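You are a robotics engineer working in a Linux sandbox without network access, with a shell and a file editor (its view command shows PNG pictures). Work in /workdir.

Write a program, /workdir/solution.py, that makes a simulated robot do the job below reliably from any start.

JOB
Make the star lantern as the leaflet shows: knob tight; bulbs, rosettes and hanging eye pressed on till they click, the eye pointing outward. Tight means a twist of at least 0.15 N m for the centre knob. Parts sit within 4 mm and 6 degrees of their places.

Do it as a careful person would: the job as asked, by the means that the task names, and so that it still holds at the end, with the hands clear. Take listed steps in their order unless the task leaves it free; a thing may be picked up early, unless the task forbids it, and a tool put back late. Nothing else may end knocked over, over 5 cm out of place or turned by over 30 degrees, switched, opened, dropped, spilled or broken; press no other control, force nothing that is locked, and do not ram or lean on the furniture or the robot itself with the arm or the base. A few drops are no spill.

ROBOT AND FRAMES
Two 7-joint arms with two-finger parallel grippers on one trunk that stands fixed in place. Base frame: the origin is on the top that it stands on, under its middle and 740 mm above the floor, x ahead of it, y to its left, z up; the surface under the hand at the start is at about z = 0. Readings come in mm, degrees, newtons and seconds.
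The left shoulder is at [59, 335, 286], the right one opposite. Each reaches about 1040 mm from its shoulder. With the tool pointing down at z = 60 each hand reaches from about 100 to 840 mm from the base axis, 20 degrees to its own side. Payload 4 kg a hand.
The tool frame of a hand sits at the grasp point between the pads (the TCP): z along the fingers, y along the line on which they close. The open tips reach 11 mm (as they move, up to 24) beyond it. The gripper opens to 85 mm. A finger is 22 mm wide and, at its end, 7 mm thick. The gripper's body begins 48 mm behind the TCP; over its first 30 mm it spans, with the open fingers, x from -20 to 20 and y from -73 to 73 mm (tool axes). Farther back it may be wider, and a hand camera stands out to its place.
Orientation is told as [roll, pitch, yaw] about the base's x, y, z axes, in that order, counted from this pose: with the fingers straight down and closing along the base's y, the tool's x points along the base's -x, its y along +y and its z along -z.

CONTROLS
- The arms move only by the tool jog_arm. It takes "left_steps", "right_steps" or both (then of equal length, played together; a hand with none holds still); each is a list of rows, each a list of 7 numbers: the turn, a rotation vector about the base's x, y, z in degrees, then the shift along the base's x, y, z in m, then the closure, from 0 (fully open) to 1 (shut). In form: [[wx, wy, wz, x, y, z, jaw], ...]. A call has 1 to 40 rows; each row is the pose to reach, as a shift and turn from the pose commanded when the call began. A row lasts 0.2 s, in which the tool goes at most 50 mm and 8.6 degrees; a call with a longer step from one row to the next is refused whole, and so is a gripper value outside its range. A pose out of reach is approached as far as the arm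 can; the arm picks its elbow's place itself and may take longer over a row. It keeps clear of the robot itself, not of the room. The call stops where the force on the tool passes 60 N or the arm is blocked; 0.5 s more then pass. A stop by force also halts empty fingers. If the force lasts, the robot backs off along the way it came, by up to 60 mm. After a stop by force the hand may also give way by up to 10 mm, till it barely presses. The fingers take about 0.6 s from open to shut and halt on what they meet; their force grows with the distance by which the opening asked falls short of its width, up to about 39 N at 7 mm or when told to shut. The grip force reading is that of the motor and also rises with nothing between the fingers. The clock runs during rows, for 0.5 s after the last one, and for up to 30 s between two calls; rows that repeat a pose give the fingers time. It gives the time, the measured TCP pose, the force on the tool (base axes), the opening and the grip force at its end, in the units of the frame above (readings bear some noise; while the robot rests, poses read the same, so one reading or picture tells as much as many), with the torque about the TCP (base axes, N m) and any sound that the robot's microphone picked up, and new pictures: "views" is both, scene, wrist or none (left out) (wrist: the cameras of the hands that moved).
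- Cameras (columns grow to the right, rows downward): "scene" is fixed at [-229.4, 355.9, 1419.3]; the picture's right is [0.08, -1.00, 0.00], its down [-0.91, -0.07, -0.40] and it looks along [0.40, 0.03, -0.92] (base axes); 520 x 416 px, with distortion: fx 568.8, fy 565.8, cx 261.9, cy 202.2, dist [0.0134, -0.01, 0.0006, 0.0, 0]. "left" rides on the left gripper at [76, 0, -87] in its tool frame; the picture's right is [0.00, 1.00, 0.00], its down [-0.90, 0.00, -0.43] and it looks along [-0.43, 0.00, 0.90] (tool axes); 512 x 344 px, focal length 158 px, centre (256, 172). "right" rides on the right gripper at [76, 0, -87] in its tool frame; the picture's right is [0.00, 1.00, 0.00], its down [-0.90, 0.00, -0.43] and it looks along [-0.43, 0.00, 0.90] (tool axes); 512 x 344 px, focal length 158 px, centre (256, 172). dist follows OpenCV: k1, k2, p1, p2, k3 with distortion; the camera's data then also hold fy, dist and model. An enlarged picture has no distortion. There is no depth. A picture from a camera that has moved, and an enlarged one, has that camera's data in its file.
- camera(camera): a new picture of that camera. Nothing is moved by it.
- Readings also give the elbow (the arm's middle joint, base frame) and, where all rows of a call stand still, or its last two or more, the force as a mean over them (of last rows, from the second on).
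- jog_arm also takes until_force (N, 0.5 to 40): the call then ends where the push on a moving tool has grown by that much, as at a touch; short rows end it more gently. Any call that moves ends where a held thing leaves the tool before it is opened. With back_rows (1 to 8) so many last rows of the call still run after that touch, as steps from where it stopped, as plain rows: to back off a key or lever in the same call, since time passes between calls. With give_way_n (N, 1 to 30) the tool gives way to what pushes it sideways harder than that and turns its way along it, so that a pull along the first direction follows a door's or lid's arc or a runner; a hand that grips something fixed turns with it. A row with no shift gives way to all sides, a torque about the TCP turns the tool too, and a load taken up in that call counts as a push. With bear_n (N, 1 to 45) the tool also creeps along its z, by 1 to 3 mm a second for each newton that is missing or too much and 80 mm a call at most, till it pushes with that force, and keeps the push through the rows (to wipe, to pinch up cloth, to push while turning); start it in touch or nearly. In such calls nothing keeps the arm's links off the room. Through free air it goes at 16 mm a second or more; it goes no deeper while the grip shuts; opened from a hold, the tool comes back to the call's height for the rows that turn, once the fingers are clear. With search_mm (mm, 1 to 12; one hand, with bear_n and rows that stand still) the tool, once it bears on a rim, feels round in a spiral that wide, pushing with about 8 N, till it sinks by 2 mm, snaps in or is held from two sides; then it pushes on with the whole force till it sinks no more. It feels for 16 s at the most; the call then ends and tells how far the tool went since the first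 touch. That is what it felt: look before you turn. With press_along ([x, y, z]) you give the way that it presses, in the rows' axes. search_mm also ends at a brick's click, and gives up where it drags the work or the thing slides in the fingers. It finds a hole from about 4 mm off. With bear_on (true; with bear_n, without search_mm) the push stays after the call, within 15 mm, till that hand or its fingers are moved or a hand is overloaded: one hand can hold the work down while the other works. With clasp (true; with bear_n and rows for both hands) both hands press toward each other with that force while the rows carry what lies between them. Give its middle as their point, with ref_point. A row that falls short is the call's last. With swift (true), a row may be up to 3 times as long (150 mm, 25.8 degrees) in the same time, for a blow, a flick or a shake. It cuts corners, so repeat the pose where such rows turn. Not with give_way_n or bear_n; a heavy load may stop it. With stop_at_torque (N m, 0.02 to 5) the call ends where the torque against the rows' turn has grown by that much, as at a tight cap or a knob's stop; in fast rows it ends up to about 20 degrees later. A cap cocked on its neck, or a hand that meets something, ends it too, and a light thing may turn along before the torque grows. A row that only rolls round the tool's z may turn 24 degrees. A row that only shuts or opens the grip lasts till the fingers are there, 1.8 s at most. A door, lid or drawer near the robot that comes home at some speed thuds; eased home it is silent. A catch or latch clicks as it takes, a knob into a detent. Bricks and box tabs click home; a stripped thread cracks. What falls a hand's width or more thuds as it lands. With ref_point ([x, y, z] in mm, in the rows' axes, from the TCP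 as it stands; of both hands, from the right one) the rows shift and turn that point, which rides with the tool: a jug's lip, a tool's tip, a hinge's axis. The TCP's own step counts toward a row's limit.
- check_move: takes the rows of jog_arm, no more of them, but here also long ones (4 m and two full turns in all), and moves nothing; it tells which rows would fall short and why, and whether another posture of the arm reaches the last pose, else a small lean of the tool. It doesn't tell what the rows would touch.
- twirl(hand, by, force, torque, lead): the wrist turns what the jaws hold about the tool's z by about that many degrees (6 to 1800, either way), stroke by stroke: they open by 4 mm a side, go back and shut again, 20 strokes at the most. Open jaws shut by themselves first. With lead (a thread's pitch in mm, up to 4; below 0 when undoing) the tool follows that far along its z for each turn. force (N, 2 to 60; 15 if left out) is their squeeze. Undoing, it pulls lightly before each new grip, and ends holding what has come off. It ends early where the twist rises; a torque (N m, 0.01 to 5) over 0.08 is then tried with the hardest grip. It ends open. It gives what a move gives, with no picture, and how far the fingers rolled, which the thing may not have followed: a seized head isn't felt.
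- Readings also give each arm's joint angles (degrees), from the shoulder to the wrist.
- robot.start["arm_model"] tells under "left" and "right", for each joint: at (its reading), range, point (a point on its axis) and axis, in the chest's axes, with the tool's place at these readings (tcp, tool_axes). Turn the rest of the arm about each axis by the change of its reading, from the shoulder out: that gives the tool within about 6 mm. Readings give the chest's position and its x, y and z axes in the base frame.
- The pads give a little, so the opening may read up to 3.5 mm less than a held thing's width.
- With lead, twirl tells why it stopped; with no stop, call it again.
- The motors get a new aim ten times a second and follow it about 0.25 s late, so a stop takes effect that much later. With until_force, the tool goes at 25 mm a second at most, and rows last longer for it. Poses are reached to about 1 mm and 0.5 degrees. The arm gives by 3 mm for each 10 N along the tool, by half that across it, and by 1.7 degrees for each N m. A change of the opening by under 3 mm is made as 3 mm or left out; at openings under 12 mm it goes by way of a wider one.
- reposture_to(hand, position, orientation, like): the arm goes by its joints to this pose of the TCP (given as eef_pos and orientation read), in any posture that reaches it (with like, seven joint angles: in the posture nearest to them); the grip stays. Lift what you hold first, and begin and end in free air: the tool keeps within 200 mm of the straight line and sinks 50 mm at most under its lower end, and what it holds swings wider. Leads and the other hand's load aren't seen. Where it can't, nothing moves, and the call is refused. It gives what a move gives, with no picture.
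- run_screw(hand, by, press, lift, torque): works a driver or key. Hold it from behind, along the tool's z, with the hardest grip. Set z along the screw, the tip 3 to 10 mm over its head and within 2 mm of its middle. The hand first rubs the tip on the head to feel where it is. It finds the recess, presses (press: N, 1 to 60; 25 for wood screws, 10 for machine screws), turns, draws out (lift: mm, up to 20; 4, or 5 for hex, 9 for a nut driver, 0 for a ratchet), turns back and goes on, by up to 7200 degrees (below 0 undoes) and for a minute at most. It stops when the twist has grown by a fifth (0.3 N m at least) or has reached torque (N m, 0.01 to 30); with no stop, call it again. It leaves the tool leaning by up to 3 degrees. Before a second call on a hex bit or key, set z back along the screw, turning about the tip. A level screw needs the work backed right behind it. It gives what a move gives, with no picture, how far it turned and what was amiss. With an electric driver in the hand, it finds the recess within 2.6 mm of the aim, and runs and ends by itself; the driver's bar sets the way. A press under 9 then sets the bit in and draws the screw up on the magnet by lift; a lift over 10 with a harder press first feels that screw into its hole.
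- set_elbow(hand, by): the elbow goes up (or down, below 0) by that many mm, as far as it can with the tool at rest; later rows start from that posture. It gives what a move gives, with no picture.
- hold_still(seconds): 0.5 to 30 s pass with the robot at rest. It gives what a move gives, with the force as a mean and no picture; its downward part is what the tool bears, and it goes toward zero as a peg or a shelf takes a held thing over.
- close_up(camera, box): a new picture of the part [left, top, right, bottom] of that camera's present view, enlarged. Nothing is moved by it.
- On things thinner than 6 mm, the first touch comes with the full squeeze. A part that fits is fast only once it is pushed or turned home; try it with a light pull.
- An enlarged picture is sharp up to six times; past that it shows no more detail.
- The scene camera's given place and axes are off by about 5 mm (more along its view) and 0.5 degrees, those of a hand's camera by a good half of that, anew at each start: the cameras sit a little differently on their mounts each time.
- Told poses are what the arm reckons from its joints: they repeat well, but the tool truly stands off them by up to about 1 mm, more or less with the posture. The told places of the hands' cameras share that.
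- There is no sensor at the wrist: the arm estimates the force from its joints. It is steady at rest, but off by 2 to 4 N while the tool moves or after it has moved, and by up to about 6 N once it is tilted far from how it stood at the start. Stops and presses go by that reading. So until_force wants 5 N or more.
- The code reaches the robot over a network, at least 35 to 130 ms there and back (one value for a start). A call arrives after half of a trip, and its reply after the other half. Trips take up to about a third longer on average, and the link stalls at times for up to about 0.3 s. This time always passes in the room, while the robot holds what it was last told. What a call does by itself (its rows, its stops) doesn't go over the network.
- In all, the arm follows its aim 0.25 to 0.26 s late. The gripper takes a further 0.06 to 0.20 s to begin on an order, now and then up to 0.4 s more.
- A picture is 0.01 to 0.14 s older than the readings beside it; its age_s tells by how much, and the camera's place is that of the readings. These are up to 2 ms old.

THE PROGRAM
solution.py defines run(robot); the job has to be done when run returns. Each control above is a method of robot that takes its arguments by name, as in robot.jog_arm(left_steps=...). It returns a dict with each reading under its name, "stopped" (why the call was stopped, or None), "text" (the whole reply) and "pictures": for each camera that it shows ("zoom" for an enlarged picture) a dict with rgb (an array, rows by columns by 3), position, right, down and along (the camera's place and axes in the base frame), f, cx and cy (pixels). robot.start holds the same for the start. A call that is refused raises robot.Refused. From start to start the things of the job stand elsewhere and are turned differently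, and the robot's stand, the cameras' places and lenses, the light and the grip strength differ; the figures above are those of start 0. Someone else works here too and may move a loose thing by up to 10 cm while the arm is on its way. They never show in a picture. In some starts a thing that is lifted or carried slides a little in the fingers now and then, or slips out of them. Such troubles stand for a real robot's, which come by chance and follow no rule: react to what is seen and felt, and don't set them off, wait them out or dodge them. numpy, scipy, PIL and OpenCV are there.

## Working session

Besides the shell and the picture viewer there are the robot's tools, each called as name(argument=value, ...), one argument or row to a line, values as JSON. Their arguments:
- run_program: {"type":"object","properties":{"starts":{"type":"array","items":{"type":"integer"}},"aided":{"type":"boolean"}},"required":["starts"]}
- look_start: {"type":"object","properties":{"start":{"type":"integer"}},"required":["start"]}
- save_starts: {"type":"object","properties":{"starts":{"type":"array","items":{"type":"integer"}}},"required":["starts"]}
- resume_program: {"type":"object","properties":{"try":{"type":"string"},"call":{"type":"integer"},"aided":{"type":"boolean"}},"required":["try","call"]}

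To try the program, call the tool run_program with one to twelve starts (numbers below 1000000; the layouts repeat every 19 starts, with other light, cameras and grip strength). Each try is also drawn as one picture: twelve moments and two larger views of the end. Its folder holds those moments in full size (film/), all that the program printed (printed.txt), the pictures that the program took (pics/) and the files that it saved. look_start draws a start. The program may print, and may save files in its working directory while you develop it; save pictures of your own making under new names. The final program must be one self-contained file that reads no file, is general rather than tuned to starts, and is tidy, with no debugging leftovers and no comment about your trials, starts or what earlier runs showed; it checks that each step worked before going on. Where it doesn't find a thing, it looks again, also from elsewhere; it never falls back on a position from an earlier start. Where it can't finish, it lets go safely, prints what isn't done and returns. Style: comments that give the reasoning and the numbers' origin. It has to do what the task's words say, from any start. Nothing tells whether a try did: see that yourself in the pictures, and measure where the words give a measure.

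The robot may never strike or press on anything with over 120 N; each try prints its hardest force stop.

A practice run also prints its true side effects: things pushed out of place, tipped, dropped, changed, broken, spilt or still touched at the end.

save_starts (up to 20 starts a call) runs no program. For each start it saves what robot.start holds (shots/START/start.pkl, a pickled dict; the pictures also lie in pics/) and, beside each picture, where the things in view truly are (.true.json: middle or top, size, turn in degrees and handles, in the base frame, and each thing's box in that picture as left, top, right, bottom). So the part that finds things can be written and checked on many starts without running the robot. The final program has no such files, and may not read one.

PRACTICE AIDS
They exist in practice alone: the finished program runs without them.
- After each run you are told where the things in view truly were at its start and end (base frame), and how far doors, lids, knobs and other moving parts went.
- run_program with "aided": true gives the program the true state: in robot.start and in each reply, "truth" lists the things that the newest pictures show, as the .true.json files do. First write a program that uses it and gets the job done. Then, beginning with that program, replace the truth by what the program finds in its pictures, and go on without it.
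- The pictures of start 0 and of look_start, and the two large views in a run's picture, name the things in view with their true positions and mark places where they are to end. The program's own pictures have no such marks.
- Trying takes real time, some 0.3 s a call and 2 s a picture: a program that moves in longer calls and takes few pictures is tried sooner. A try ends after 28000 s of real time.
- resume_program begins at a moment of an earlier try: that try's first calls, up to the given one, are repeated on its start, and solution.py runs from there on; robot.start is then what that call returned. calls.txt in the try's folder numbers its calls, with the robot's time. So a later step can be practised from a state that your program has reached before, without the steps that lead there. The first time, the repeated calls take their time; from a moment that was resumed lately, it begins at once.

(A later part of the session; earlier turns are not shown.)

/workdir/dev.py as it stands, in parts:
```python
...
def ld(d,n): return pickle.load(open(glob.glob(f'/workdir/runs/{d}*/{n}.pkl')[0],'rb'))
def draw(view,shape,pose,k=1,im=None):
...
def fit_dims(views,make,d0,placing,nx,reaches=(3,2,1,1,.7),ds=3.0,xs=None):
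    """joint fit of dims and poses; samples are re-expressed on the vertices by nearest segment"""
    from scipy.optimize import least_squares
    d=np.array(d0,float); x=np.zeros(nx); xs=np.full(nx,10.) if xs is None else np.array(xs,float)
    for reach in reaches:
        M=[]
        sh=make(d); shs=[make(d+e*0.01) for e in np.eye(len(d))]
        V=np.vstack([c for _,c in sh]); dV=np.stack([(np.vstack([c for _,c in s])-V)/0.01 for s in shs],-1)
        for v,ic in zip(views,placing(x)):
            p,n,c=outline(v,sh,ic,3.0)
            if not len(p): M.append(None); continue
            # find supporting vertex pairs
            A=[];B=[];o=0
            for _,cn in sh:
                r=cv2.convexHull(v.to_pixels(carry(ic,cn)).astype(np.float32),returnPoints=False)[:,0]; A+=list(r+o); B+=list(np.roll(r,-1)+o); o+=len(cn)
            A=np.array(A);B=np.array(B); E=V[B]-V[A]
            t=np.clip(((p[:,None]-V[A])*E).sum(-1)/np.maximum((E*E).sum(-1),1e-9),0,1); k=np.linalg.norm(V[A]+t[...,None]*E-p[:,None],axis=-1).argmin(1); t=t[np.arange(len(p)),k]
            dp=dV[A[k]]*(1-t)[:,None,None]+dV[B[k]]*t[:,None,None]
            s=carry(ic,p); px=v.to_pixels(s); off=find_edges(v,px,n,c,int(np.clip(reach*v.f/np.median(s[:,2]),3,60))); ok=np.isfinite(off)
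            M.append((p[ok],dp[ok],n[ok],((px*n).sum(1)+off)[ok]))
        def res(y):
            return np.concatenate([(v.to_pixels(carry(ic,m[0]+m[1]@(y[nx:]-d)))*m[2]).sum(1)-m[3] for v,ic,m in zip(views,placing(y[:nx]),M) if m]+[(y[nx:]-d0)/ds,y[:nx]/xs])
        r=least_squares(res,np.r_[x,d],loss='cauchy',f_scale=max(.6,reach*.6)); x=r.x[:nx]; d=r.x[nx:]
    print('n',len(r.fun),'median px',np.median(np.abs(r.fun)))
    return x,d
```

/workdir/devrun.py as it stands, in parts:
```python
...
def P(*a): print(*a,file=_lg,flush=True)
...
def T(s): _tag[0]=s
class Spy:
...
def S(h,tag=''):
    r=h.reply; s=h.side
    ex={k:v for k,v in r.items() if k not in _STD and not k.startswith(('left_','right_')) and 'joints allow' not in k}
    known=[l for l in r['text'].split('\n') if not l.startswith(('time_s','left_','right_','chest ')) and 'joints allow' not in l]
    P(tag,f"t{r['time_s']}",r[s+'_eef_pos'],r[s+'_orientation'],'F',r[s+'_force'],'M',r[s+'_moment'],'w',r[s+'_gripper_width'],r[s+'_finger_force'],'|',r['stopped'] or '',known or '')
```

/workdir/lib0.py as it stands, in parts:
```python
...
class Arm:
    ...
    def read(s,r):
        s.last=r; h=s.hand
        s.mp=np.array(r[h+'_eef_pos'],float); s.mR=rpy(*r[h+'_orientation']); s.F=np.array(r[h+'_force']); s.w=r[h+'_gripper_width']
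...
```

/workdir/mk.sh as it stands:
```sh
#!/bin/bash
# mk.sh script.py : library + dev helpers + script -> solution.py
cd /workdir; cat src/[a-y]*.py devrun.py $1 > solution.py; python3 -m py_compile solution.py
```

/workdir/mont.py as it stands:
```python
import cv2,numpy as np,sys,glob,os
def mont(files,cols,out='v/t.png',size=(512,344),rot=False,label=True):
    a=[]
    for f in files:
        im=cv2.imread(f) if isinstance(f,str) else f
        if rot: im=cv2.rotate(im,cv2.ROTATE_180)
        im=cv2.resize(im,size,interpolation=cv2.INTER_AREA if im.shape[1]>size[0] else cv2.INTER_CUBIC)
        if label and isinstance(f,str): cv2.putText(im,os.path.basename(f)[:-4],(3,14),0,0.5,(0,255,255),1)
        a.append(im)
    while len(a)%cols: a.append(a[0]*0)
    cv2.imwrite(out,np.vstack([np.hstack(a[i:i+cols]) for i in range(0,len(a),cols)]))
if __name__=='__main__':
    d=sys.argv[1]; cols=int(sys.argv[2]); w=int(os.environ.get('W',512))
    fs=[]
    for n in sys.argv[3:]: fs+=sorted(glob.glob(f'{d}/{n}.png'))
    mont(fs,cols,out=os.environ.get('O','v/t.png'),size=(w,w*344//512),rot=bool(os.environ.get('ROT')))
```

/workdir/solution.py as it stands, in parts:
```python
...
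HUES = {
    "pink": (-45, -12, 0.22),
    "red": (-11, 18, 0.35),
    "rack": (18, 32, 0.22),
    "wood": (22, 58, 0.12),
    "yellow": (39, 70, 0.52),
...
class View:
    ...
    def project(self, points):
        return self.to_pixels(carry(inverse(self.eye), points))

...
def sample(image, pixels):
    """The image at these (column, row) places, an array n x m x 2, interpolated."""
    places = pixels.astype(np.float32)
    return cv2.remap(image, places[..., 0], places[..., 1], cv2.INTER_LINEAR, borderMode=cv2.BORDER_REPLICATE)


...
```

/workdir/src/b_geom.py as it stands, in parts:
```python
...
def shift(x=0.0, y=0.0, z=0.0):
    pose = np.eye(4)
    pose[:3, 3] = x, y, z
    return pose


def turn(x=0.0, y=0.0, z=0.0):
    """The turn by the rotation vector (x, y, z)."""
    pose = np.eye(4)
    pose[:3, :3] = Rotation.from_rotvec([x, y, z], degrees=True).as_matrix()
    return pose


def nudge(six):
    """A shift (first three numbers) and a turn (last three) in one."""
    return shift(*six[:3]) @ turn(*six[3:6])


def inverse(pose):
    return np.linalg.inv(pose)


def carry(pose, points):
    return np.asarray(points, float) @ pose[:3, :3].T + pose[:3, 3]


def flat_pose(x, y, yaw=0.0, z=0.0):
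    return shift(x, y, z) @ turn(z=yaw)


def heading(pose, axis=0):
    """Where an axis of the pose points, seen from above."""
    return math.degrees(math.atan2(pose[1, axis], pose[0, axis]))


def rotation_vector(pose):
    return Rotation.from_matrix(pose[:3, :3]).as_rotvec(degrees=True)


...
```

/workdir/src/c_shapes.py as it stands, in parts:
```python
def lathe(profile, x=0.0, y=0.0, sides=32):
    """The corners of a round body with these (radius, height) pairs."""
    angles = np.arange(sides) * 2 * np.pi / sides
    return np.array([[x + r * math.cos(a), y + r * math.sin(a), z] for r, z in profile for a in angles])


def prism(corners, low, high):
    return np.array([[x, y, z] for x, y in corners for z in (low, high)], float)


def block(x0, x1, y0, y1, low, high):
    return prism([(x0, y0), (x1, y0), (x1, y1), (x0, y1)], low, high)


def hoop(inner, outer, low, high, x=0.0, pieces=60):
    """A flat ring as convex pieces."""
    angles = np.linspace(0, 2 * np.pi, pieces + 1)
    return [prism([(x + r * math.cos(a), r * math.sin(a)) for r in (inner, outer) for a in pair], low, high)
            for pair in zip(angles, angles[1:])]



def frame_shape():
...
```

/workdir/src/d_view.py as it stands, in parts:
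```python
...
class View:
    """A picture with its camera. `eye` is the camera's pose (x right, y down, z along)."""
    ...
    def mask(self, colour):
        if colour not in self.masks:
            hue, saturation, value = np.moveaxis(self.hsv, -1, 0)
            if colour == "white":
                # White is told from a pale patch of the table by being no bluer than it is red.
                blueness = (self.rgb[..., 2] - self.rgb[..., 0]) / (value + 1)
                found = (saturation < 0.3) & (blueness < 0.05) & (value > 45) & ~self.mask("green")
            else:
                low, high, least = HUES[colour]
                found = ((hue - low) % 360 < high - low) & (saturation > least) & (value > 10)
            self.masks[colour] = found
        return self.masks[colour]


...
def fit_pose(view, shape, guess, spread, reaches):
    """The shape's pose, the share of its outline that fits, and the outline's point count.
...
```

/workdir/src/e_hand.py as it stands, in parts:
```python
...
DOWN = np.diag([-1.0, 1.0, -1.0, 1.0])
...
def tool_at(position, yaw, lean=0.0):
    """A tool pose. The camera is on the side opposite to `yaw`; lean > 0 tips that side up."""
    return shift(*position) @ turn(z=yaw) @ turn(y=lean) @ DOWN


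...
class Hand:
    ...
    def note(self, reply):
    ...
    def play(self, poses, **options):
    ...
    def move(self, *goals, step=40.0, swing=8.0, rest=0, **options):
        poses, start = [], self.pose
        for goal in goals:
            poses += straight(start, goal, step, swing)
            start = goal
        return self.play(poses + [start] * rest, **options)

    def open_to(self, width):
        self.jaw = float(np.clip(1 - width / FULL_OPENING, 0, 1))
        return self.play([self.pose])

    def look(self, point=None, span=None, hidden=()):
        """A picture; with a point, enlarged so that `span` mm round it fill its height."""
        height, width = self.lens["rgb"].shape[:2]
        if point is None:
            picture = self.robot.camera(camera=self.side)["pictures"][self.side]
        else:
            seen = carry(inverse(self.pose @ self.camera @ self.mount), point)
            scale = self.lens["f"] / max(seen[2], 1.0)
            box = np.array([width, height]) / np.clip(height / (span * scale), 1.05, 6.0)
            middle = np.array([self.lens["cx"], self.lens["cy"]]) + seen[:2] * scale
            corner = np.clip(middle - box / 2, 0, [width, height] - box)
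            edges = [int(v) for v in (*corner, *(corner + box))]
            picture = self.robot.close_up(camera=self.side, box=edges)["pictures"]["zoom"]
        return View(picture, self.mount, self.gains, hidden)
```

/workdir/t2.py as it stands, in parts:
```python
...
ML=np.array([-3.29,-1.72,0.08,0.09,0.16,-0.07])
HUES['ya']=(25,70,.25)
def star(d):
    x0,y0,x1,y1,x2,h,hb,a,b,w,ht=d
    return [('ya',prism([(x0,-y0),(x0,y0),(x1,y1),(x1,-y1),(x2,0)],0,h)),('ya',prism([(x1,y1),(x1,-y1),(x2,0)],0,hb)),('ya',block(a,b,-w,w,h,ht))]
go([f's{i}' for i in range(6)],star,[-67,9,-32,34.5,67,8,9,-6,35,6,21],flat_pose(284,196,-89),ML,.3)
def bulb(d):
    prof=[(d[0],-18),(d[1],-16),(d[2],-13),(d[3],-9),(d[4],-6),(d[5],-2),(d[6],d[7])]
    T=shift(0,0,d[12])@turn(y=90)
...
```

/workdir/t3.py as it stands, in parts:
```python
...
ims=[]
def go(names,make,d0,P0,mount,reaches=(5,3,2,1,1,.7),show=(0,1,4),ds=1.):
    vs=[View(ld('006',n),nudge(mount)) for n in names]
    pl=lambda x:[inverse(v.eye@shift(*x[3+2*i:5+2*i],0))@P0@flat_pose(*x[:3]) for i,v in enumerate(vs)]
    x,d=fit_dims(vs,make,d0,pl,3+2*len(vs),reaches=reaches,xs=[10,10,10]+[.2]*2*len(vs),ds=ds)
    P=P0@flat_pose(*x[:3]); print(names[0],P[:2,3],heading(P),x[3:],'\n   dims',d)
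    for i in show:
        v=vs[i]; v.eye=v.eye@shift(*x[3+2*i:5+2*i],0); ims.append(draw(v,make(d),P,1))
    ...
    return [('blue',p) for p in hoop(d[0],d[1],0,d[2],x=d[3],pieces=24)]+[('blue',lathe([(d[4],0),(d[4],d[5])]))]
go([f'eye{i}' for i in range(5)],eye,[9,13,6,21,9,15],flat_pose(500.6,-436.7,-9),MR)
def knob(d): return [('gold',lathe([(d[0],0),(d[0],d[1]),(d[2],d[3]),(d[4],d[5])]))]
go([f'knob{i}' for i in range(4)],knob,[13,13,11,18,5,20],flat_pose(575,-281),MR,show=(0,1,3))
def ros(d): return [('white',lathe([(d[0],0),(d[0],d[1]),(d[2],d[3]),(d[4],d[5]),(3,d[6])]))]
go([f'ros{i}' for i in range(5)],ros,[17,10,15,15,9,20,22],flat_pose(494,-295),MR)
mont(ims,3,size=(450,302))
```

View /workdir/v/t.png

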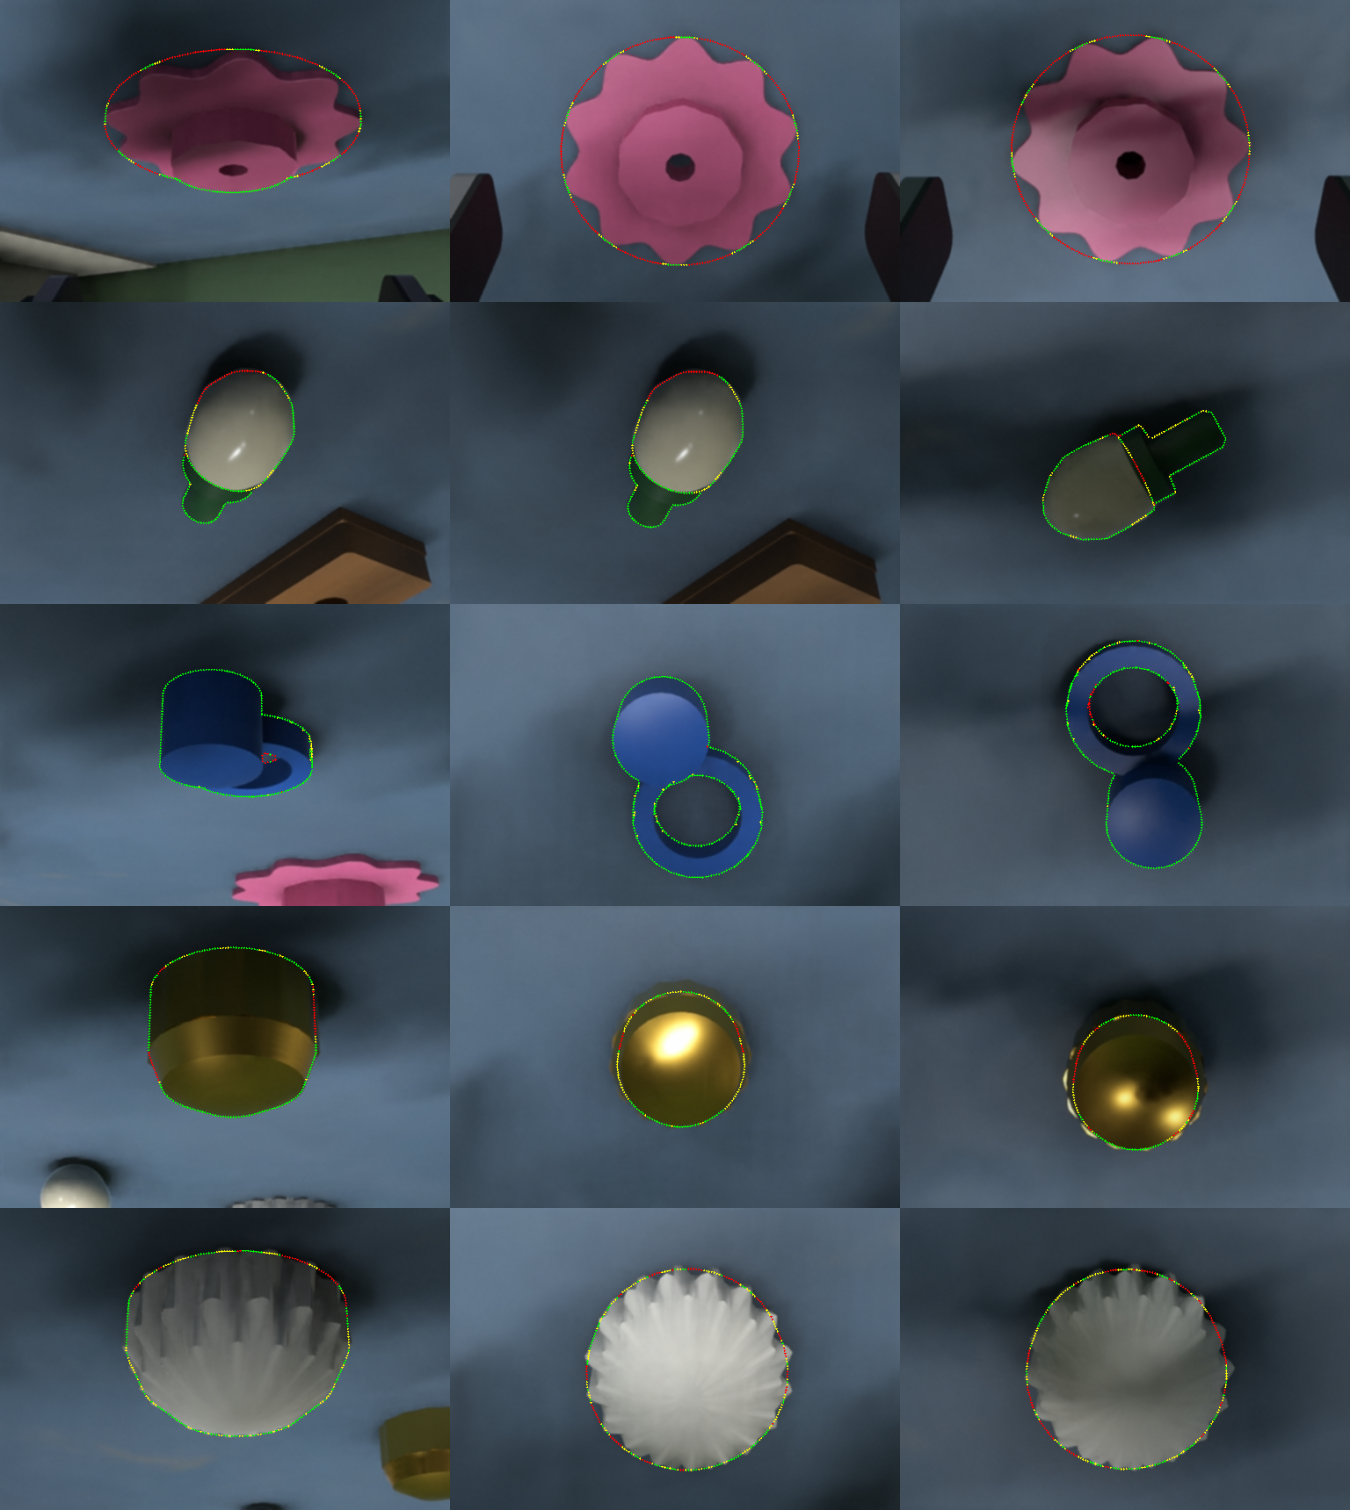

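```bash
cd /workdir; python3 - <<'E'
s=open('dev.py').read()
s=s.replace("""        r=least_squares(res,np.r_[x,d],loss='cauchy',f_scale=max(.6,reach*.6)); x=r.x[:nx]; d=r.x[nx:]""",
"""        y=np.r_[x,d]
        for it in range(4):
            e=res(y); w=1/np.sqrt(1+(e/max(1,reach*1.5))**2)/3; w[-len(y):]=1
            r=least_squares(lambda y:res(y)*w,y,max_nfev=3); y=r.x
        x=y[:nx]; d=y[nx:]; r.fun=res(y)""")
open('dev.py','w').write(s)
s=open('t3.py').read()
s=s.replace("-105+18","-105").replace("flat_pose(500.6,-436.7,-9)","flat_pose(498,-436,-9)").replace("flat_pose(575,-281)","flat_pose(566,-277)").replace("[.2]*2","[.15]*2")
s=s.replace("mont(ims,3,size=(450,302))","""HUES['ya']=(25,70,.25)
def star(d):
    x0,y0,x1,y1,x2,h,hb,a,b,w,ht=d
    return [('ya',prism([(x0,-y0),(x0,y0),(x1,y1),(x1,-y1),(x2,0)],0,h)),('ya',prism([(x1,y1),(x1,-y1),(x2,0)],0,hb)),('ya',block(a,b,-w,w,h,ht))]
ld0=ld; ld=lambda d,n: ld0('005',n)
go([f's{i}' for i in range(6)],star,[-67,9,-32,34.5,67,8,9,-6,35,6,21],flat_pose(284,196,-89),np.array([-3.29,-1.72,0.08,0.09,0.16,-0.07]),show=(0,1,3))
mont(ims[:3]+ims[9:],3,size=(450,302))""")
open('t3.py','w').write(s)
E
sed -i 's/(value > 45)/(value > 25)/' src/d_view.py; python3 t3.py | tail -18
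```

```text
n 1566 median px 0.7947705297525651
flower0 [ 631.08 -465.99] -104.71753349674499 [-0.14  0.42  0.02 -0.64 -0.23 -0.48  0.09  0.31  0.24 -0.58] 
   dims [32.24  4.31 37.93  2.94  9.57 18.72 13.59]
n 938 median px 0.9047788274705795
bulb0 [ 275.04 -229.85] -71.2318612744469 [ 0.07  0.14  0.14  0.03 -0.07 -0.32 -0.23  0.15  0.19 -0.22] 
   dims [  1.72   4.4    6.77   8.43   8.41   3.08   8.09   0.71   3.88   5.43  18.44   7.16   9.4  -17.93]
n 1624 median px 0.5951752491450542
eye0 [ 498.41 -436.91] -8.895246094604401 [-0.55  0.52 -0.32 -1.14 -0.11 -0.99  0.24  0.21  0.11 -0.99] 
   dims [ 9.06 13.24  6.29 20.29  9.11 14.48]
n 526 median px 1.6222529629656322
knob0 [ 572.76 -280.26] -6.449055882821219 [ 0.07  0.52 -0.14 -0.12 -0.17 -0.01 -0.11 -0.01] 
   dims [13.1  11.27 12.11 15.86  4.78 19.52]
n 912 median px 1.876254553240713
ros0 [ 494.97 -294.37] 3.477627897080303 [-0.07 -0.12  0.02 -0.27  0.07 -0.03  0.01 -0.05  0.09 -0.29] 
   dims [18.8  14.33 16.43 16.63 10.59 21.3  22.  ]
n 2115 median px 0.42897191226188625
s0 [284.28 196.09] -89.14078053303567 [ 0.08 -0.12  0.07 -0.13  0.13  0.14 -0.04 -0.01  0.01 -0.06 -0.17 -0.08] 
   dims [-67.6    9.37 -32.66  34.76  68.2    8.82   9.33  -6.    35.06   6.    20.52]
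```

View /workdir/v/t.png

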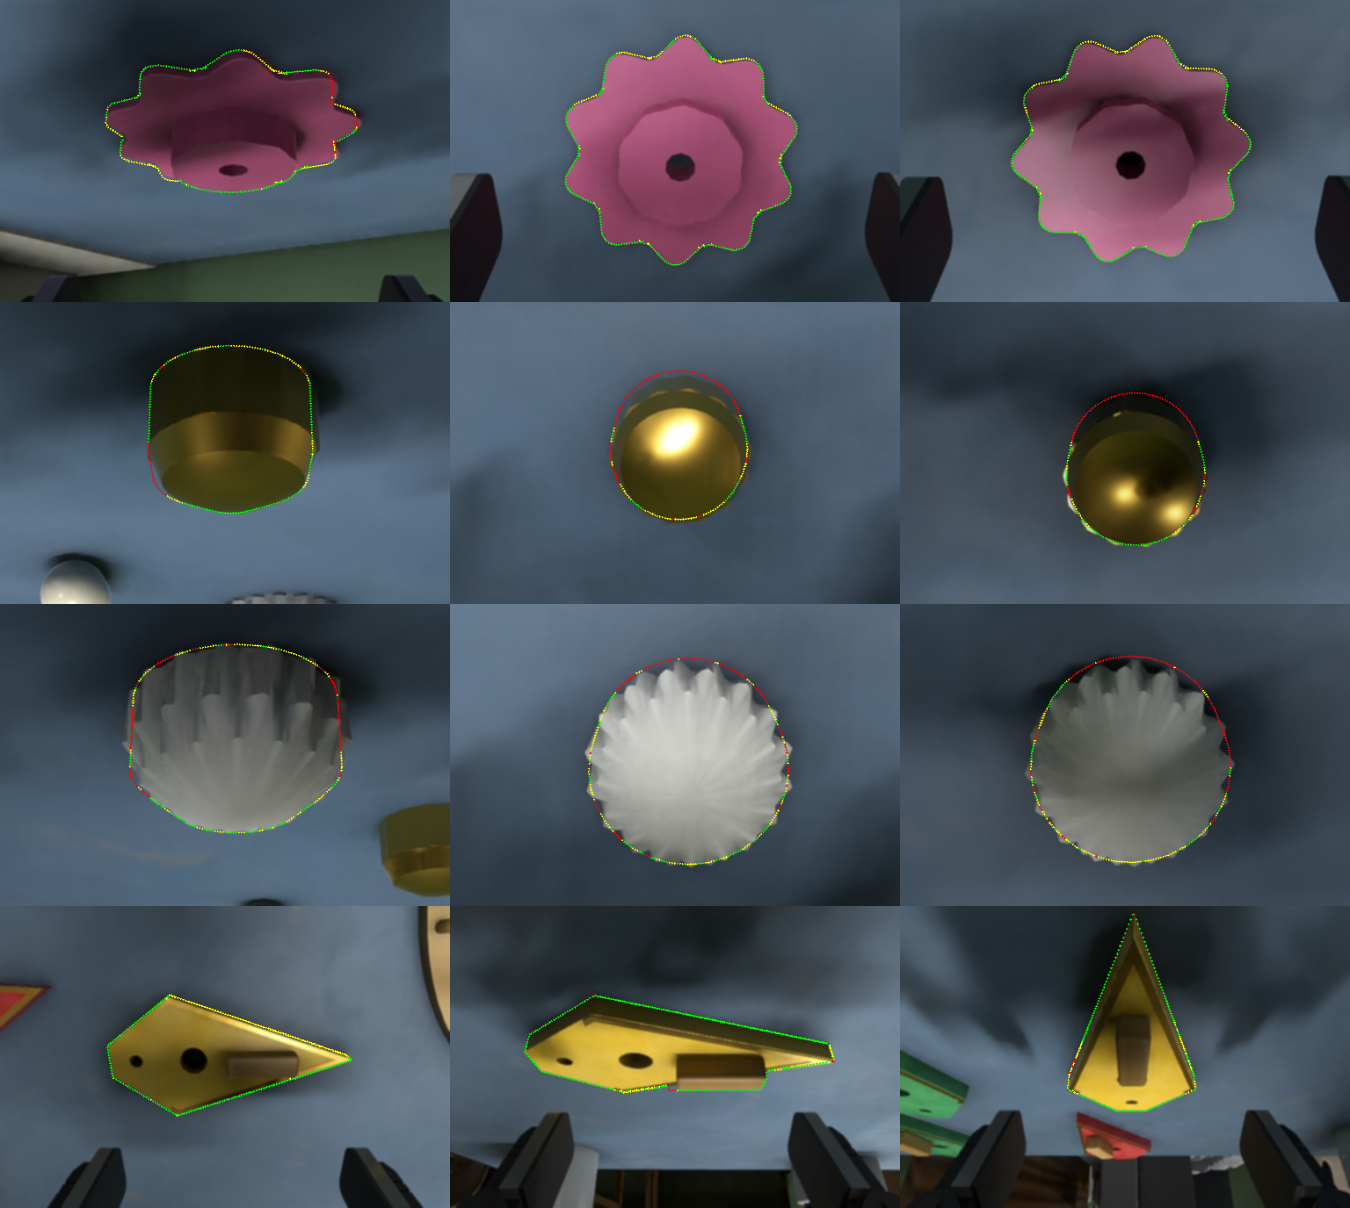

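```bash
cd /workdir; cat >> src/c_shapes.py <<'E'


def point_shape(colour):
    """A star point, origin under its large hole, tip along x. The gilt border and the handle only hide."""
    plate = prism([(-46.5, -9.3), (-46.5, 9.3), (-11.7, 34.7), (-11.7, -34.7), (88.8, 0)], 0, 8.8)
    return [(colour, plate), (None, block(14, 57, -7, 7, 8.8, 21))]


def bulb_shape():
    """A bulb, upright, origin at the middle of its collar's underside."""
    return [("green", lathe([(3.0, -13), (3.85, -11.8), (3.85, 0)])),
            ("green", lathe([(7.1, 0), (7.1, 4.7)])),
            ("white", lathe([(8.0, 4.7), (8.45, 10.4), (8.4, 14.4), (6.8, 18.4), (4.3, 21.4), (1.7, 23.2)]))]


def flower_shape():
    petal = prism([(30, -9.4), (30, 9.4), (36.7, 2.8), (37.5, 0.7), (37.5, -0.7), (36.7, -2.8)], 0, 4)
    return ([("pink", lathe([(32, 0), (32, 4)], sides=40))]
            + [("pink", carry(turn(z=36 * k), petal)) for k in range(10)]
            + [("pink", lathe([(18.5, 4), (18.5, 13.3)]))])


def eye_shape():
    """The hanging eye, origin under its boss, ring along x."""
    return ([("blue", piece) for piece in hoop(9.0, 13.1, 0, 6.1, x=20.2, pieces=24)]
            + [("blue", lathe([(9.05, 0), (9.05, 14.2)]))])


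def knob_shape():
    return [("gold", lathe([(13.1, 0), (13.1, 12), (11.2, 17), (4, 20)]))]


def rosette_shape():
    return [("white", lathe([(18.8, 0), (18.8, 12), (16, 16.6), (10, 20.8), (3, 22)]))]


def tip_reach(width):
    """How far the finger tips stand beyond the TCP: they swing on links of 57 mm."""
    return math.sqrt(57.15 ** 2 - (min(width, 86) / 2 - 5.5) ** 2) - 32.7


def finger_bodies(width):
    """What the gripper hides from its own camera, in the tool's frame, with a small margin."""
    tip, inner = tip_reach(width), width / 2 - 1.0
    pad = block(-12, 12, inner, inner + 10, tip - 40, tip + 1)
    back = np.vstack([block(-9, 9, inner + 5, inner + 17, tip - 45, tip - 6)])
    links = np.vstack([block(-20, 20, inner - 1, inner + 32, tip - 50, tip - 36), block(-22, 22, 4, 75, -70, -50)])
    palm = block(-38, 38, -45, 45, -85, -46)
    return [body * [1, side, 1] for body in (pad, back, links) for side in (1, -1)] + [palm]

E
python3 - <<'E'
s=open('/workdir/src/e_hand.py').read()
s=s.replace("return View(picture, self.mount, self.gains, hidden)","""fingers = [carry(self.pose, body) for body in finger_bodies(self.width)]
        return View(picture, self.mount, self.gains, [*hidden, *fingers])""")
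open('/workdir/src/e_hand.py','w').write(s)
E
cat >> dev.py <<'E'
def pose_of(r,side):
    p=shift(*r[side+'_eef_pos']); p[:3,:3]=Rotation.from_euler('xyz',r[side+'_orientation'],degrees=True).as_matrix()@DOWN[:3,:3]; return p
def view_of(d,n,side,mount=np.eye(4),gains=(1,1,1)):
    p=ld(d,n); T=pose_of(p['reply'],side)
    return View(p,mount,gains,[carry(T,b) for b in finger_bodies(p['reply'][side+'_gripper_width'])]),T
def shade(v,im=None):
    if im is None: im=np.clip(v.rgb[:,:,::-1]*1.3,0,255).astype(np.uint8).copy()
    cv2.drawContours(im,cv2.findContours(cv2.resize(v.blind,im.shape[1::-1]),cv2.RETR_LIST,cv2.CHAIN_APPROX_NONE)[0],-1,(255,0,255),1); return im
E
python3 -c "
from dev import *
ML=nudge([-3.29,-1.72,0.08,0.09,0.16,-0.07])
mont([shade(view_of('006',f'fing{w}','left',ML)[0]) for w in (85,45,17)],3)
"
cat > ex1.py <<'E'
ML=nudge([-3.29,-1.72,0.08,0.09,0.16,-0.07]); MR=nudge([-1.18,-0.3,2.08,0.02,0.14,0.08])
def raw(h,rows,**k): return h.note(h.robot.jog_arm(**{h.side+'_steps':[[0,0,0,r[0]/1000,r[1]/1000,r[2]/1000,h.jaw] for r in rows]},**k))
def run(robot):
    robot=Spy(robot); L=Hand(robot,'left'); R=Hand(robot,'right'); L.mount=ML; R.mount=MR
    R.move(tool_at([330,-420,260],-90))
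    g=tool_at([470,-40,100],0); cmd=g[:3,3].copy()
    L.move(g,rest=2); P('e',L.pose[:3,3]-cmd)
    for d,n,rest in [((0,0,0),1,0),((0,0,0),3,0),((.2,0,0),1,0),((.2,0,0),1,0),((.2,0,0),1,0),((-.2,0,0),1,0),((-.2,0,0),1,0),((0,.4,0),1,0),((0,-.4,0),1,0),((0,-.4,0),4,0),((0,0,-10),1,0),((0,0,10),1,0),((0,0,-10),1,3),((0,0,10),1,3),((0,0,-10),5,0),((0,0,10),5,0),((0,0,-10),20,0),((0,0,10),20,0),((5,5,0),10,0),((-5,-5,0),10,0),((0,0,-2),2,0),((0,0,-2),2,0),((0,0,-2),2,0),((0,0,-2),2,0)]:
        d=np.array(d,float); raw(L,[d*(k+1)/n for k in range(n)]+[d]*rest); cmd+=d
        P(d,n,rest,'e',L.pose[:3,3]-cmd,L.reply['left_orientation'])
    L.note(robot.hold_still(seconds=3)); P('held',L.pose[:3,3]-cmd)
    # pick yellow
    star=flat_pose(284.3,196.1,-89.1)@shift(-20.9); sh=point_shape('yellow')
    grip=tool_at([27,0,35],0)
    L.open_to(32)
    L.move(shift(z=110)@star@grip,shift(z=35)@star@grip,rest=1); T('pre'); v=L.look(carry(star,[15,0,8]),150)
    star,s,n=fit_pose(v,sh,star,[5,5,.01,.01,.01,3],(4,2,1)); P('star',star[:3,3],heading(star),s,n)
    L.move(star@grip,step=15,rest=1); S(L,'down'); L.open_to(0); S(L,'shut')
    held=inverse(L.pose)@star
    def inhand(held,tag):
        T(tag); v=L.look(carry(L.pose@held,[-10,0,8]),90)
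        p,s,n=fit_pose(v,sh,L.pose@held,[2,2,.5,.5,1,2],(3,1.5,1)); h=inverse(L.pose)@p
        P(tag,h[:3,3],rotation_vector(inverse(held)@h),s,n); return h
    P('held0',held[:3,3]); held=inhand(held,'h0')
    L.move(shift(z=60)@L.pose,rest=1); held=inhand(held,'h1')
    F=flat_pose(395.3,-40.05,.25)
    goal=lambda dz,off=np.eye(4): F@shift(60.8,0,7.9+dz)@off@inverse(held)
    L.move(goal(70),goal(20),rest=1); S(L,'hover')
    T('fr'); v=L.look(carry(F,[30,0,10]),170,[carry(L.pose@held,b) for _,b in sh])
    F,s,n=fit_pose(v,frame_shape(),F,[3,3,.3,.05,.05,1],(3,1.5,1)); P('frame',F[:3,3],heading(F),s,n)
    for off in [(0,0,0),(.8,0,0),(0,.8,0),(1.5,0,0),(0,-1.5,0),(0,0,2),(0,0,4)]:
        o=flat_pose(*off)
        L.move(goal(16,o),rest=1); L.move(goal(-2,o),step=1.5,until_force=6)
        P(off,'at',(inverse(F@shift(60.8,0,7.9))@L.pose@held)[:3,3]); S(L,'  ')
        L.move(shift(z=15)@L.pose,step=5); L.move(goal(20))
    for off in [(2,0,0),(0,-2,0),(1,1,3)]:
        o=flat_pose(*off)
        L.move(goal(15,o),rest=1); L.play([L.pose]*2,bear_n=8,search_mm=4)
        P(off,'search at',(inverse(F@shift(60.8,0,7.9))@L.pose@held)[:3,3]); S(L,'  ')
        L.move(shift(z=20)@L.pose,step=5); L.move(goal(20),rest=1)
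        held=inhand(held,'h2'); T('fr2'); v=L.look(carry(F,[30,0,10]),170,[carry(L.pose@held,b) for _,b in sh])
        F,s,n=fit_pose(v,frame_shape(),F,[3,3,.3,.05,.05,1],(3,1.5,1)); P('frame',F[:3,3],heading(F),s,n)
E
./mk.sh ex1.py
```

```text
(no output)
```

run_program(
  starts=[15],
)

```text
start 15: the program ran to its end; ended at 126 s after 83 calls; force stops 0; side effects: star point0 is still touched; picture: runs/007_start15/film.png
truly, at the start (base frame, mm): yellow star point middle [284.0, 196.0, 11.0], turned -89.0 degrees; red star point middle [536.0, 226.0, 11.0], turned -80.0 degrees; green star point middle [460.0, 344.0, 11.0], turned -90.0 degrees; green star point middle [414.0, 212.0, 11.0], turned -91.0 degrees; red star point middle [304.0, 354.0, 11.0], turned -74.0 degrees; centre flower middle [630.0, -466.0, 7.0], turned -105.0 degrees; fairy bulb middle [147.0, -219.0, 9.0], turned 46.0 degrees; fairy bulb middle [276.0, -231.0, 9.0], turned -71.0 degrees; fairy bulb middle [633.0, -362.0, 9.0], turned -29.0 degrees; fairy bulb middle [201.0, -310.0, 9.0], turned -1.0 degrees; fairy bulb middle [274.0, -353.0, 9.0], turned 129.0 degrees; white rosette middle [196.0, -379.0, 11.0], turned -48.0 degrees; white rosette middle [494.0, -295.0, 11.0], turned 125.0 degrees; white rosette middle [389.0, -372.0, 11.0], turned -28.0 degrees; white rosette middle [696.0, -334.0, 11.0], turned 166.0 degrees; white rosette middle [410.0, -246.0, 11.0], turned -139.0 degrees
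truly, at the end (base frame, mm): yellow star point middle [476.0, -39.0, 38.0], turned 0.0 degrees; red star point middle [536.0, 226.0, 11.0], turned -80.0 degrees; green star point middle [460.0, 344.0, 11.0], turned -90.0 degrees; green star point middle [414.0, 212.0, 11.0], turned -91.0 degrees; red star point middle [304.0, 354.0, 11.0], turned -74.0 degrees; centre flower middle [630.0, -466.0, 7.0], turned -105.0 degrees; fairy bulb middle [147.0, -219.0, 9.0], turned 46.0 degrees; fairy bulb middle [276.0, -231.0, 9.0], turned -71.0 degrees; fairy bulb middle [633.0, -362.0, 9.0], turned -29.0 degrees; fairy bulb middle [201.0, -310.0, 9.0], turned -1.0 degrees; fairy bulb middle [274.0, -353.0, 9.0], turned 129.0 degrees; white rosette middle [196.0, -379.0, 11.0], turned -48.0 degrees; white rosette middle [494.0, -295.0, 11.0], turned 125.0 degrees; white rosette middle [389.0, -372.0, 11.0], turned -28.0 degrees; white rosette middle [696.0, -334.0, 11.0], turned 166.0 degrees; white rosette middle [410.0, -246.0, 11.0], turned -139.0 degrees
```

```bash
cd /workdir; cat runs/007*/log.txt | cut -c1-330; O=v/t2.png python3 mont.py runs/007_start15 3 pre h1 fr; python3 -c "
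import cv2,numpy as np
cv2.imwrite('v/t.png',np.vstack([cv2.imread('v/t.png'),cv2.imread('v/t2.png')]))"
```

```text
e [-0.2 -0.2 -0.6]
[0. 0. 0.] 1 0 e [-0.2 -0.1 -0.3] [0.0, 0.0, 0.0]
[0. 0. 0.] 3 0 e [-0.2 -0.1 -0.4] [0.0, 0.0, 0.0]
[0.2 0.  0. ] 1 0 e [-0.4 -0.1 -0.3] [0.0, 0.0, 0.0]
[0.2 0.  0. ] 1 0 e [ 0.3 -0.2 -0.4] [0.0, 0.0, 0.0]
[0.2 0.  0. ] 1 0 e [ 0.1 -0.2 -0.5] [0.0, 0.0, 0.0]
[-0.2  0.   0. ] 1 0 e [ 0.3 -0.3 -0.5] [0.0, 0.0, 0.0]
[-0.2  0.   0. ] 1 0 e [ 0.5 -0.3 -0.5] [0.0, 0.0, 0.0]
[0.  0.4 0. ] 1 0 e [-0.1  0.6 -0.6] [0.0, 0.0, 0.0]
[ 0.  -0.4  0. ] 1 0 e [-0.6  0.1 -0.2] [0.0, 0.0, 0.0]
[ 0.  -0.4  0. ] 4 0 e [ 0.2  0.3 -0.6] [0.0, 0.0, 0.0]
[  0.   0. -10.] 1 0 e [0.  0.1 0.4] [0.0, 0.0, 0.0]
[ 0.  0. 10.] 1 0 e [ 0.   0.3 -0.4] [-0.1, -0.1, 0.0]
[  0.   0. -10.] 1 3 e [ 0.5 -0.2 -0.2] [0.0, 0.0, 0.0]
[ 0.  0. 10.] 1 3 e [ 0.1  0.3 -0.4] [0.0, 0.0, 0.0]
[  0.   0. -10.] 5 0 e [ 0.3 -0.1  0.1] [0.0, 0.0, 0.0]
[ 0.  0. 10.] 5 0 e [0.  0.4 0. ] [0.0, 0.0, 0.0]
[  0.   0. -10.] 20 0 e [-0.1  0.9 -0.4] [0.0, 0.0, 0.0]
[ 0.  0. 10.] 20 0 e [ 0.5  0.2 -0.2] [0.0, 0.0, 0.0]
[5. 5. 0.] 10 0 e [-0.4  0.2 -0.3] [0.0, 0.0, 0.0]
[-5. -5.  0.] 10 0 e [ 0.2  0.2 -0.2] [0.0, 0.0, 0.0]
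[ 0.  0. -2.] 2 0 e [ 0.4  0.2 -0.6] [0.0, 0.0, 0.0]
[ 0.  0. -2.] 2 0 e [ 0.4  0.  -0.5] [0.0, 0.0, 0.0]
[ 0.  0. -2.] 2 0 e [ 0.5  0.2 -0.4] [0.0, 0.0, 0.0]
[ 0.  0. -2.] 2 0 e [0.3 0.1 0.3] [0.0, 0.0, 0.0]
held [0.4 0.  0.4]
star [283.88 216.87   0.  ] -88.87063493346284 0.5954545454545455 220
down t51.5 [284.3, 189.8, 35.0] [-0.1, -0.1, -88.9] F [0.0, -0.6, 0.5] M [-0.06, 0.06, 0.19] w 32.1 0.0 |  
shut t52.8 [284.1, 189.8, 34.8] [-0.1, -0.1, -88.9] F [0.0, -0.6, 0.7] M [-0.06, 0.05, 0.19] w 11.9 25.3 |  
held0 [27.13  0.36 34.75]
h0 [27.02  0.43 34.67] [ 0.03 -0.   -0.14] 0.49056603773584906 212
h1 [27.09  0.07 34.55] [-0.03 -0.21 -0.61] 0.5047169811320755 212
hover t58.0 [482.9, -39.6, 62.5] [0.1, 0.2, 0.6] F [1.2, -1.1, 0.3] M [0.06, 0.16, 0.1] w 11.9 25.8 |  
frame [394.34 -40.2    0.19] 0.24805619908315238 0.9111842105263158 608
(0, 0, 0) at [ 0.2  -0.26  0.7 ]
   t62.5 [482.6, -39.6, 43.2] [-0.3, 0.3, 1.0] F [0.1, 0.5, 1.9] M [-0.1, 0.1, 0.23] w 11.9 25.7 | stopped in row 13 (left hand): the force on the tool changed by as much as was asked; the commanded pose now lies on the row's line, as far along as the tool got ["stopped in row 13 (left hand): the force on the tool changed by as 
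(0.8, 0, 0) at [0.82 0.14 0.61]
   t69.1 [483.1, -39.2, 43.2] [-0.3, 0.1, 1.0] F [-0.6, -0.3, 2.3] M [0.05, 0.02, 0.11] w 11.9 25.6 | stopped in row 13 (left hand): the force on the tool changed by as much as was asked; the commanded pose now lies on the row's line, as far along as the tool got ["stopped in row 13 (left hand): the force on the tool changed by 
(0, 0.8, 0) at [0.02 0.74 0.31]
   t75.7 [482.3, -38.5, 42.9] [-0.4, 0.1, 1.1] F [0.2, 0.4, 2.9] M [-0.06, 0.09, 0.17] w 11.9 25.8 | stopped in row 12 (left hand): the force on the tool changed by as much as was asked; the commanded pose now lies on the row's line, as far along as the tool got ["stopped in row 12 (left hand): the force on the tool changed by a
(1.5, 0, 0) at [ 1.56  0.59 13.25]
   t80.6 [483.9, -38.7, 55.8] [-0.3, 0.2, 1.1] F [0.4, -0.1, 1.9] M [-0.01, 0.02, 0.24] w 11.9 26.0 | stopped in row 6 (left hand): the force on the tool changed by as much as was asked; the commanded pose now lies on the row's line, as far along as the tool got ["stopped in row 6 (left hand): the force on the tool changed by as
(0, -1.5, 0) at [-0.29 -0.63  6.94]
   t86.2 [482.3, -40.3, 49.3] [0.0, 0.6, 0.7] F [-0.5, -0.7, -0.2] M [0.01, -0.12, -0.03] w 11.9 26.2 | stopped in row 9 (left hand): the force on the tool changed by as much as was asked; the commanded pose now lies on the row's line, as far along as the tool got ["stopped in row 9 (left hand): the force on the tool changed by 
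(0, 0, 2) at [0.01 0.67 0.26]
   t92.5 [482.2, -37.9, 42.9] [-0.1, 0.0, 2.9] F [-0.8, 0.9, 6.6] M [0.03, -0.09, -0.02] w 11.9 25.7 |  
(0, 0, 4) at [-0.09 -0.02  8.24]
   t98.1 [482.4, -37.6, 50.6] [-0.2, 0.6, 4.8] F [-0.2, -0.5, 1.5] M [-0.12, 0.04, 0.22] w 11.9 25.7 | stopped in row 9 (left hand): the force on the tool changed by as much as was asked; the commanded pose now lies on the row's line, as far along as the tool got ["stopped in row 9 (left hand): the force on the tool changed by a
(2, 0, 0) search at [-0.66  1.59  0.01]
   t106.2 [481.5, -37.9, 42.7] [0.0, -0.1, 1.1] F [0.2, 0.8, 2.0] M [-0.12, 0.15, 0.13] w 11.9 26.0 | stopped in row 2 (left hand): it sank and bears again, or is held from two sides; the commanded pose is now the measured one ['the left tool went since the first touch: [-3.5, 2.0, -12.7]', 'stopped in row 2 (left hand): it sank
h2 [27.1  -0.14 33.95] [ 0.04 -0.26  0.87] 0.985781990521327 211
frame [393.6  -40.2    0.26] 0.5277438095943336 0.9127625201938611 619
(0, -2, 0) search at [1.03 1.88 0.58]
   t115.4 [482.5, -36.9, 42.7] [-0.4, 0.0, 1.0] F [-0.7, -0.3, 1.1] M [-0.02, -0.01, 0.08] w 11.9 25.8 | stopped in row 2 (left hand): it sank and bears again, or is held from two sides; the commanded pose is now the measured one ['the left tool went since the first touch: [0.7, 5.1, -12.8]', 'stopped in row 2 (left hand): it sa
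h2 [27.07 -0.2  33.71] [ 0.05 -0.1   0.04] 0.957345971563981 211
frame [394.4  -39.31   0.19] 0.7788801117747244 0.9071310116086235 603
(1, 1, 3) search at [0.32 1.01 1.23]
   t122.8 [482.7, -35.8, 42.9] [0.0, 0.3, 3.1] F [-0.5, -0.2, 1.8] M [-0.11, 0.02, 0.2] w 11.9 25.9 | stopped in row 2 (left hand): it sank and bears again, or is held from two sides; the commanded pose is now the measured one ['the left tool went since the first touch: [-1.3, -0.4, -12.7]', 'stopped in row 2 (left hand): it san
h2 [27.2  -0.28 33.25] [ 0.05 -0.09  0.08] 0.9714285714285714 210
frame [394.24 -38.92   0.05] 0.8506268788025242 0.9095394736842105 608
```

View /workdir/v/t.png

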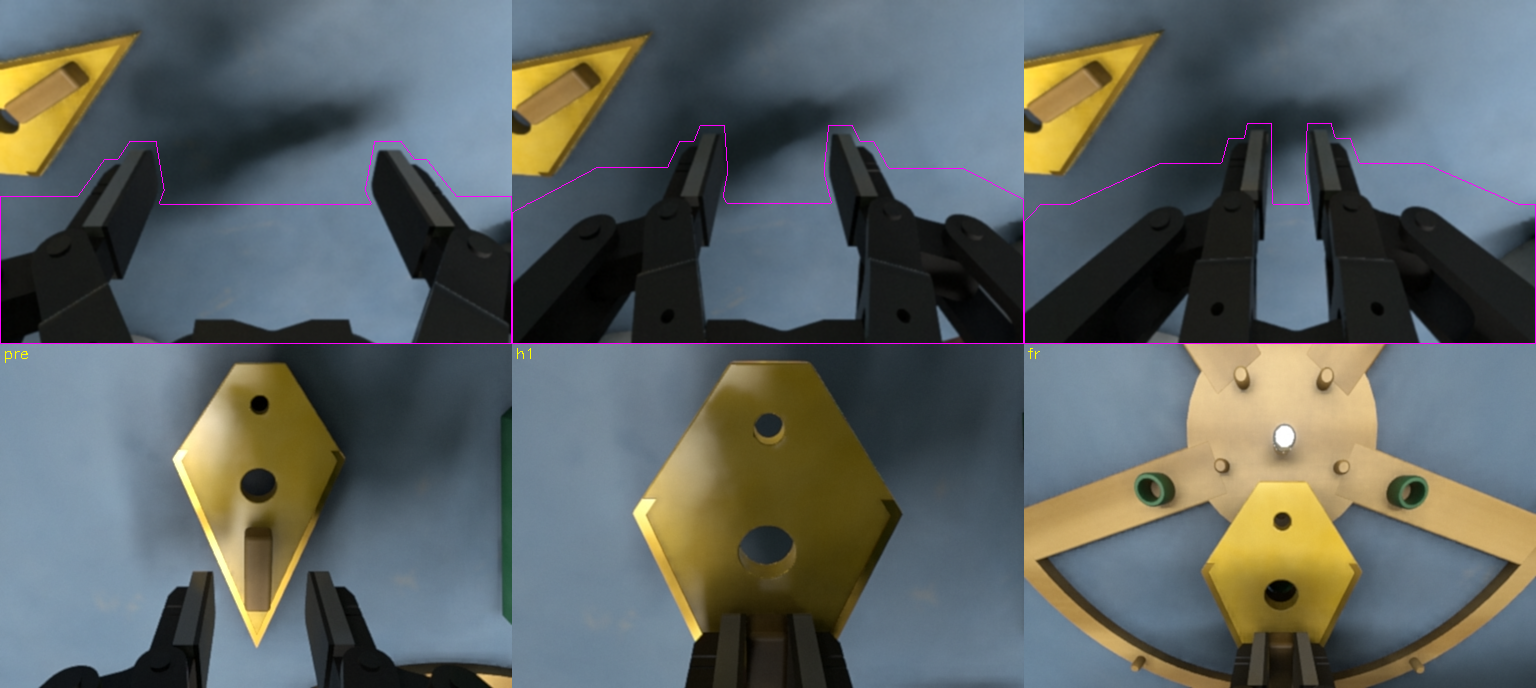

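```bash
cd /workdir
cat > t4.py <<'E'
from dev import *
HUES['x']=(0,1,2)
ML=nudge([-3.29,-1.72,0.08,0.09,0.16,-0.07])
vs=[View(ld('004',n),ML) for n in ['a','w2']]+[View(ld('003',n),ML) for n in 'ab']+[View(ld('005',n),ML) for n in ['f1','f3','f0']]
for v in vs: v.blind=cv2.dilate(cv2.morphologyEx(((v.hsv[...,2]<45)&(v.hsv[...,1]<.2)).astype(np.uint8),cv2.MORPH_OPEN,np.ones((7,7))),np.ones((9,9)))
def make(d): return [('white',np.array([[0,s*d[0],d[3]] for s in(1,-1)]+[[d[1],s*d[0],d[2]] for s in (1,-1)],float))]
P0=flat_pose(604,-35,0)
x,d=fit_dims(vs,make,[200,150,250,3],lambda x:[inverse(v.eye)@P0@flat_pose(*x) for v in vs],3,reaches=(25,15,8,4,2),ds=30)
print(x,d)
ims=[draw(v,make(d),P0@flat_pose(*x)) for v in vs[:3]]
def rect(v,x0,x1,y0,y1,z,k):
    X,Y=np.meshgrid(np.arange(x1,x0,-k),np.arange(y1,y0,-k),indexing='ij')
    im=sample(v.rgb,v.project(np.stack([X,Y,X*0+z],-1)))[:,:,::-1].astype(np.uint8).copy()
    im[(X%100<k)&(np.arange(X.shape[1])%3==0)]=255; im[(Y%100<k)&(np.arange(X.shape[0])%3==0)[:,None]]=255
    return im
mont(ims,3); top=cv2.imread('v/t.png')
ims=[]
for i in [0,3,6,11,14,18]:
    s=pickle.load(open(f'shots/{i}/start.pkl','rb')); c=400 if i in(0,3,18) else 0
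    ims.append(rect(View(s['pictures']['right']),0,1000,c-1000,c+300,0,2.5))
mont(ims,3,size=(512,394)); cv2.imwrite('v/t.png',np.vstack([top,cv2.imread('v/t.png')]))
E
python3 t4.py
```

```text
n 680 median px 0.27125374431734883
[-5.71  5.01  1.46] [210.07 148.5  268.65   6.02]
```

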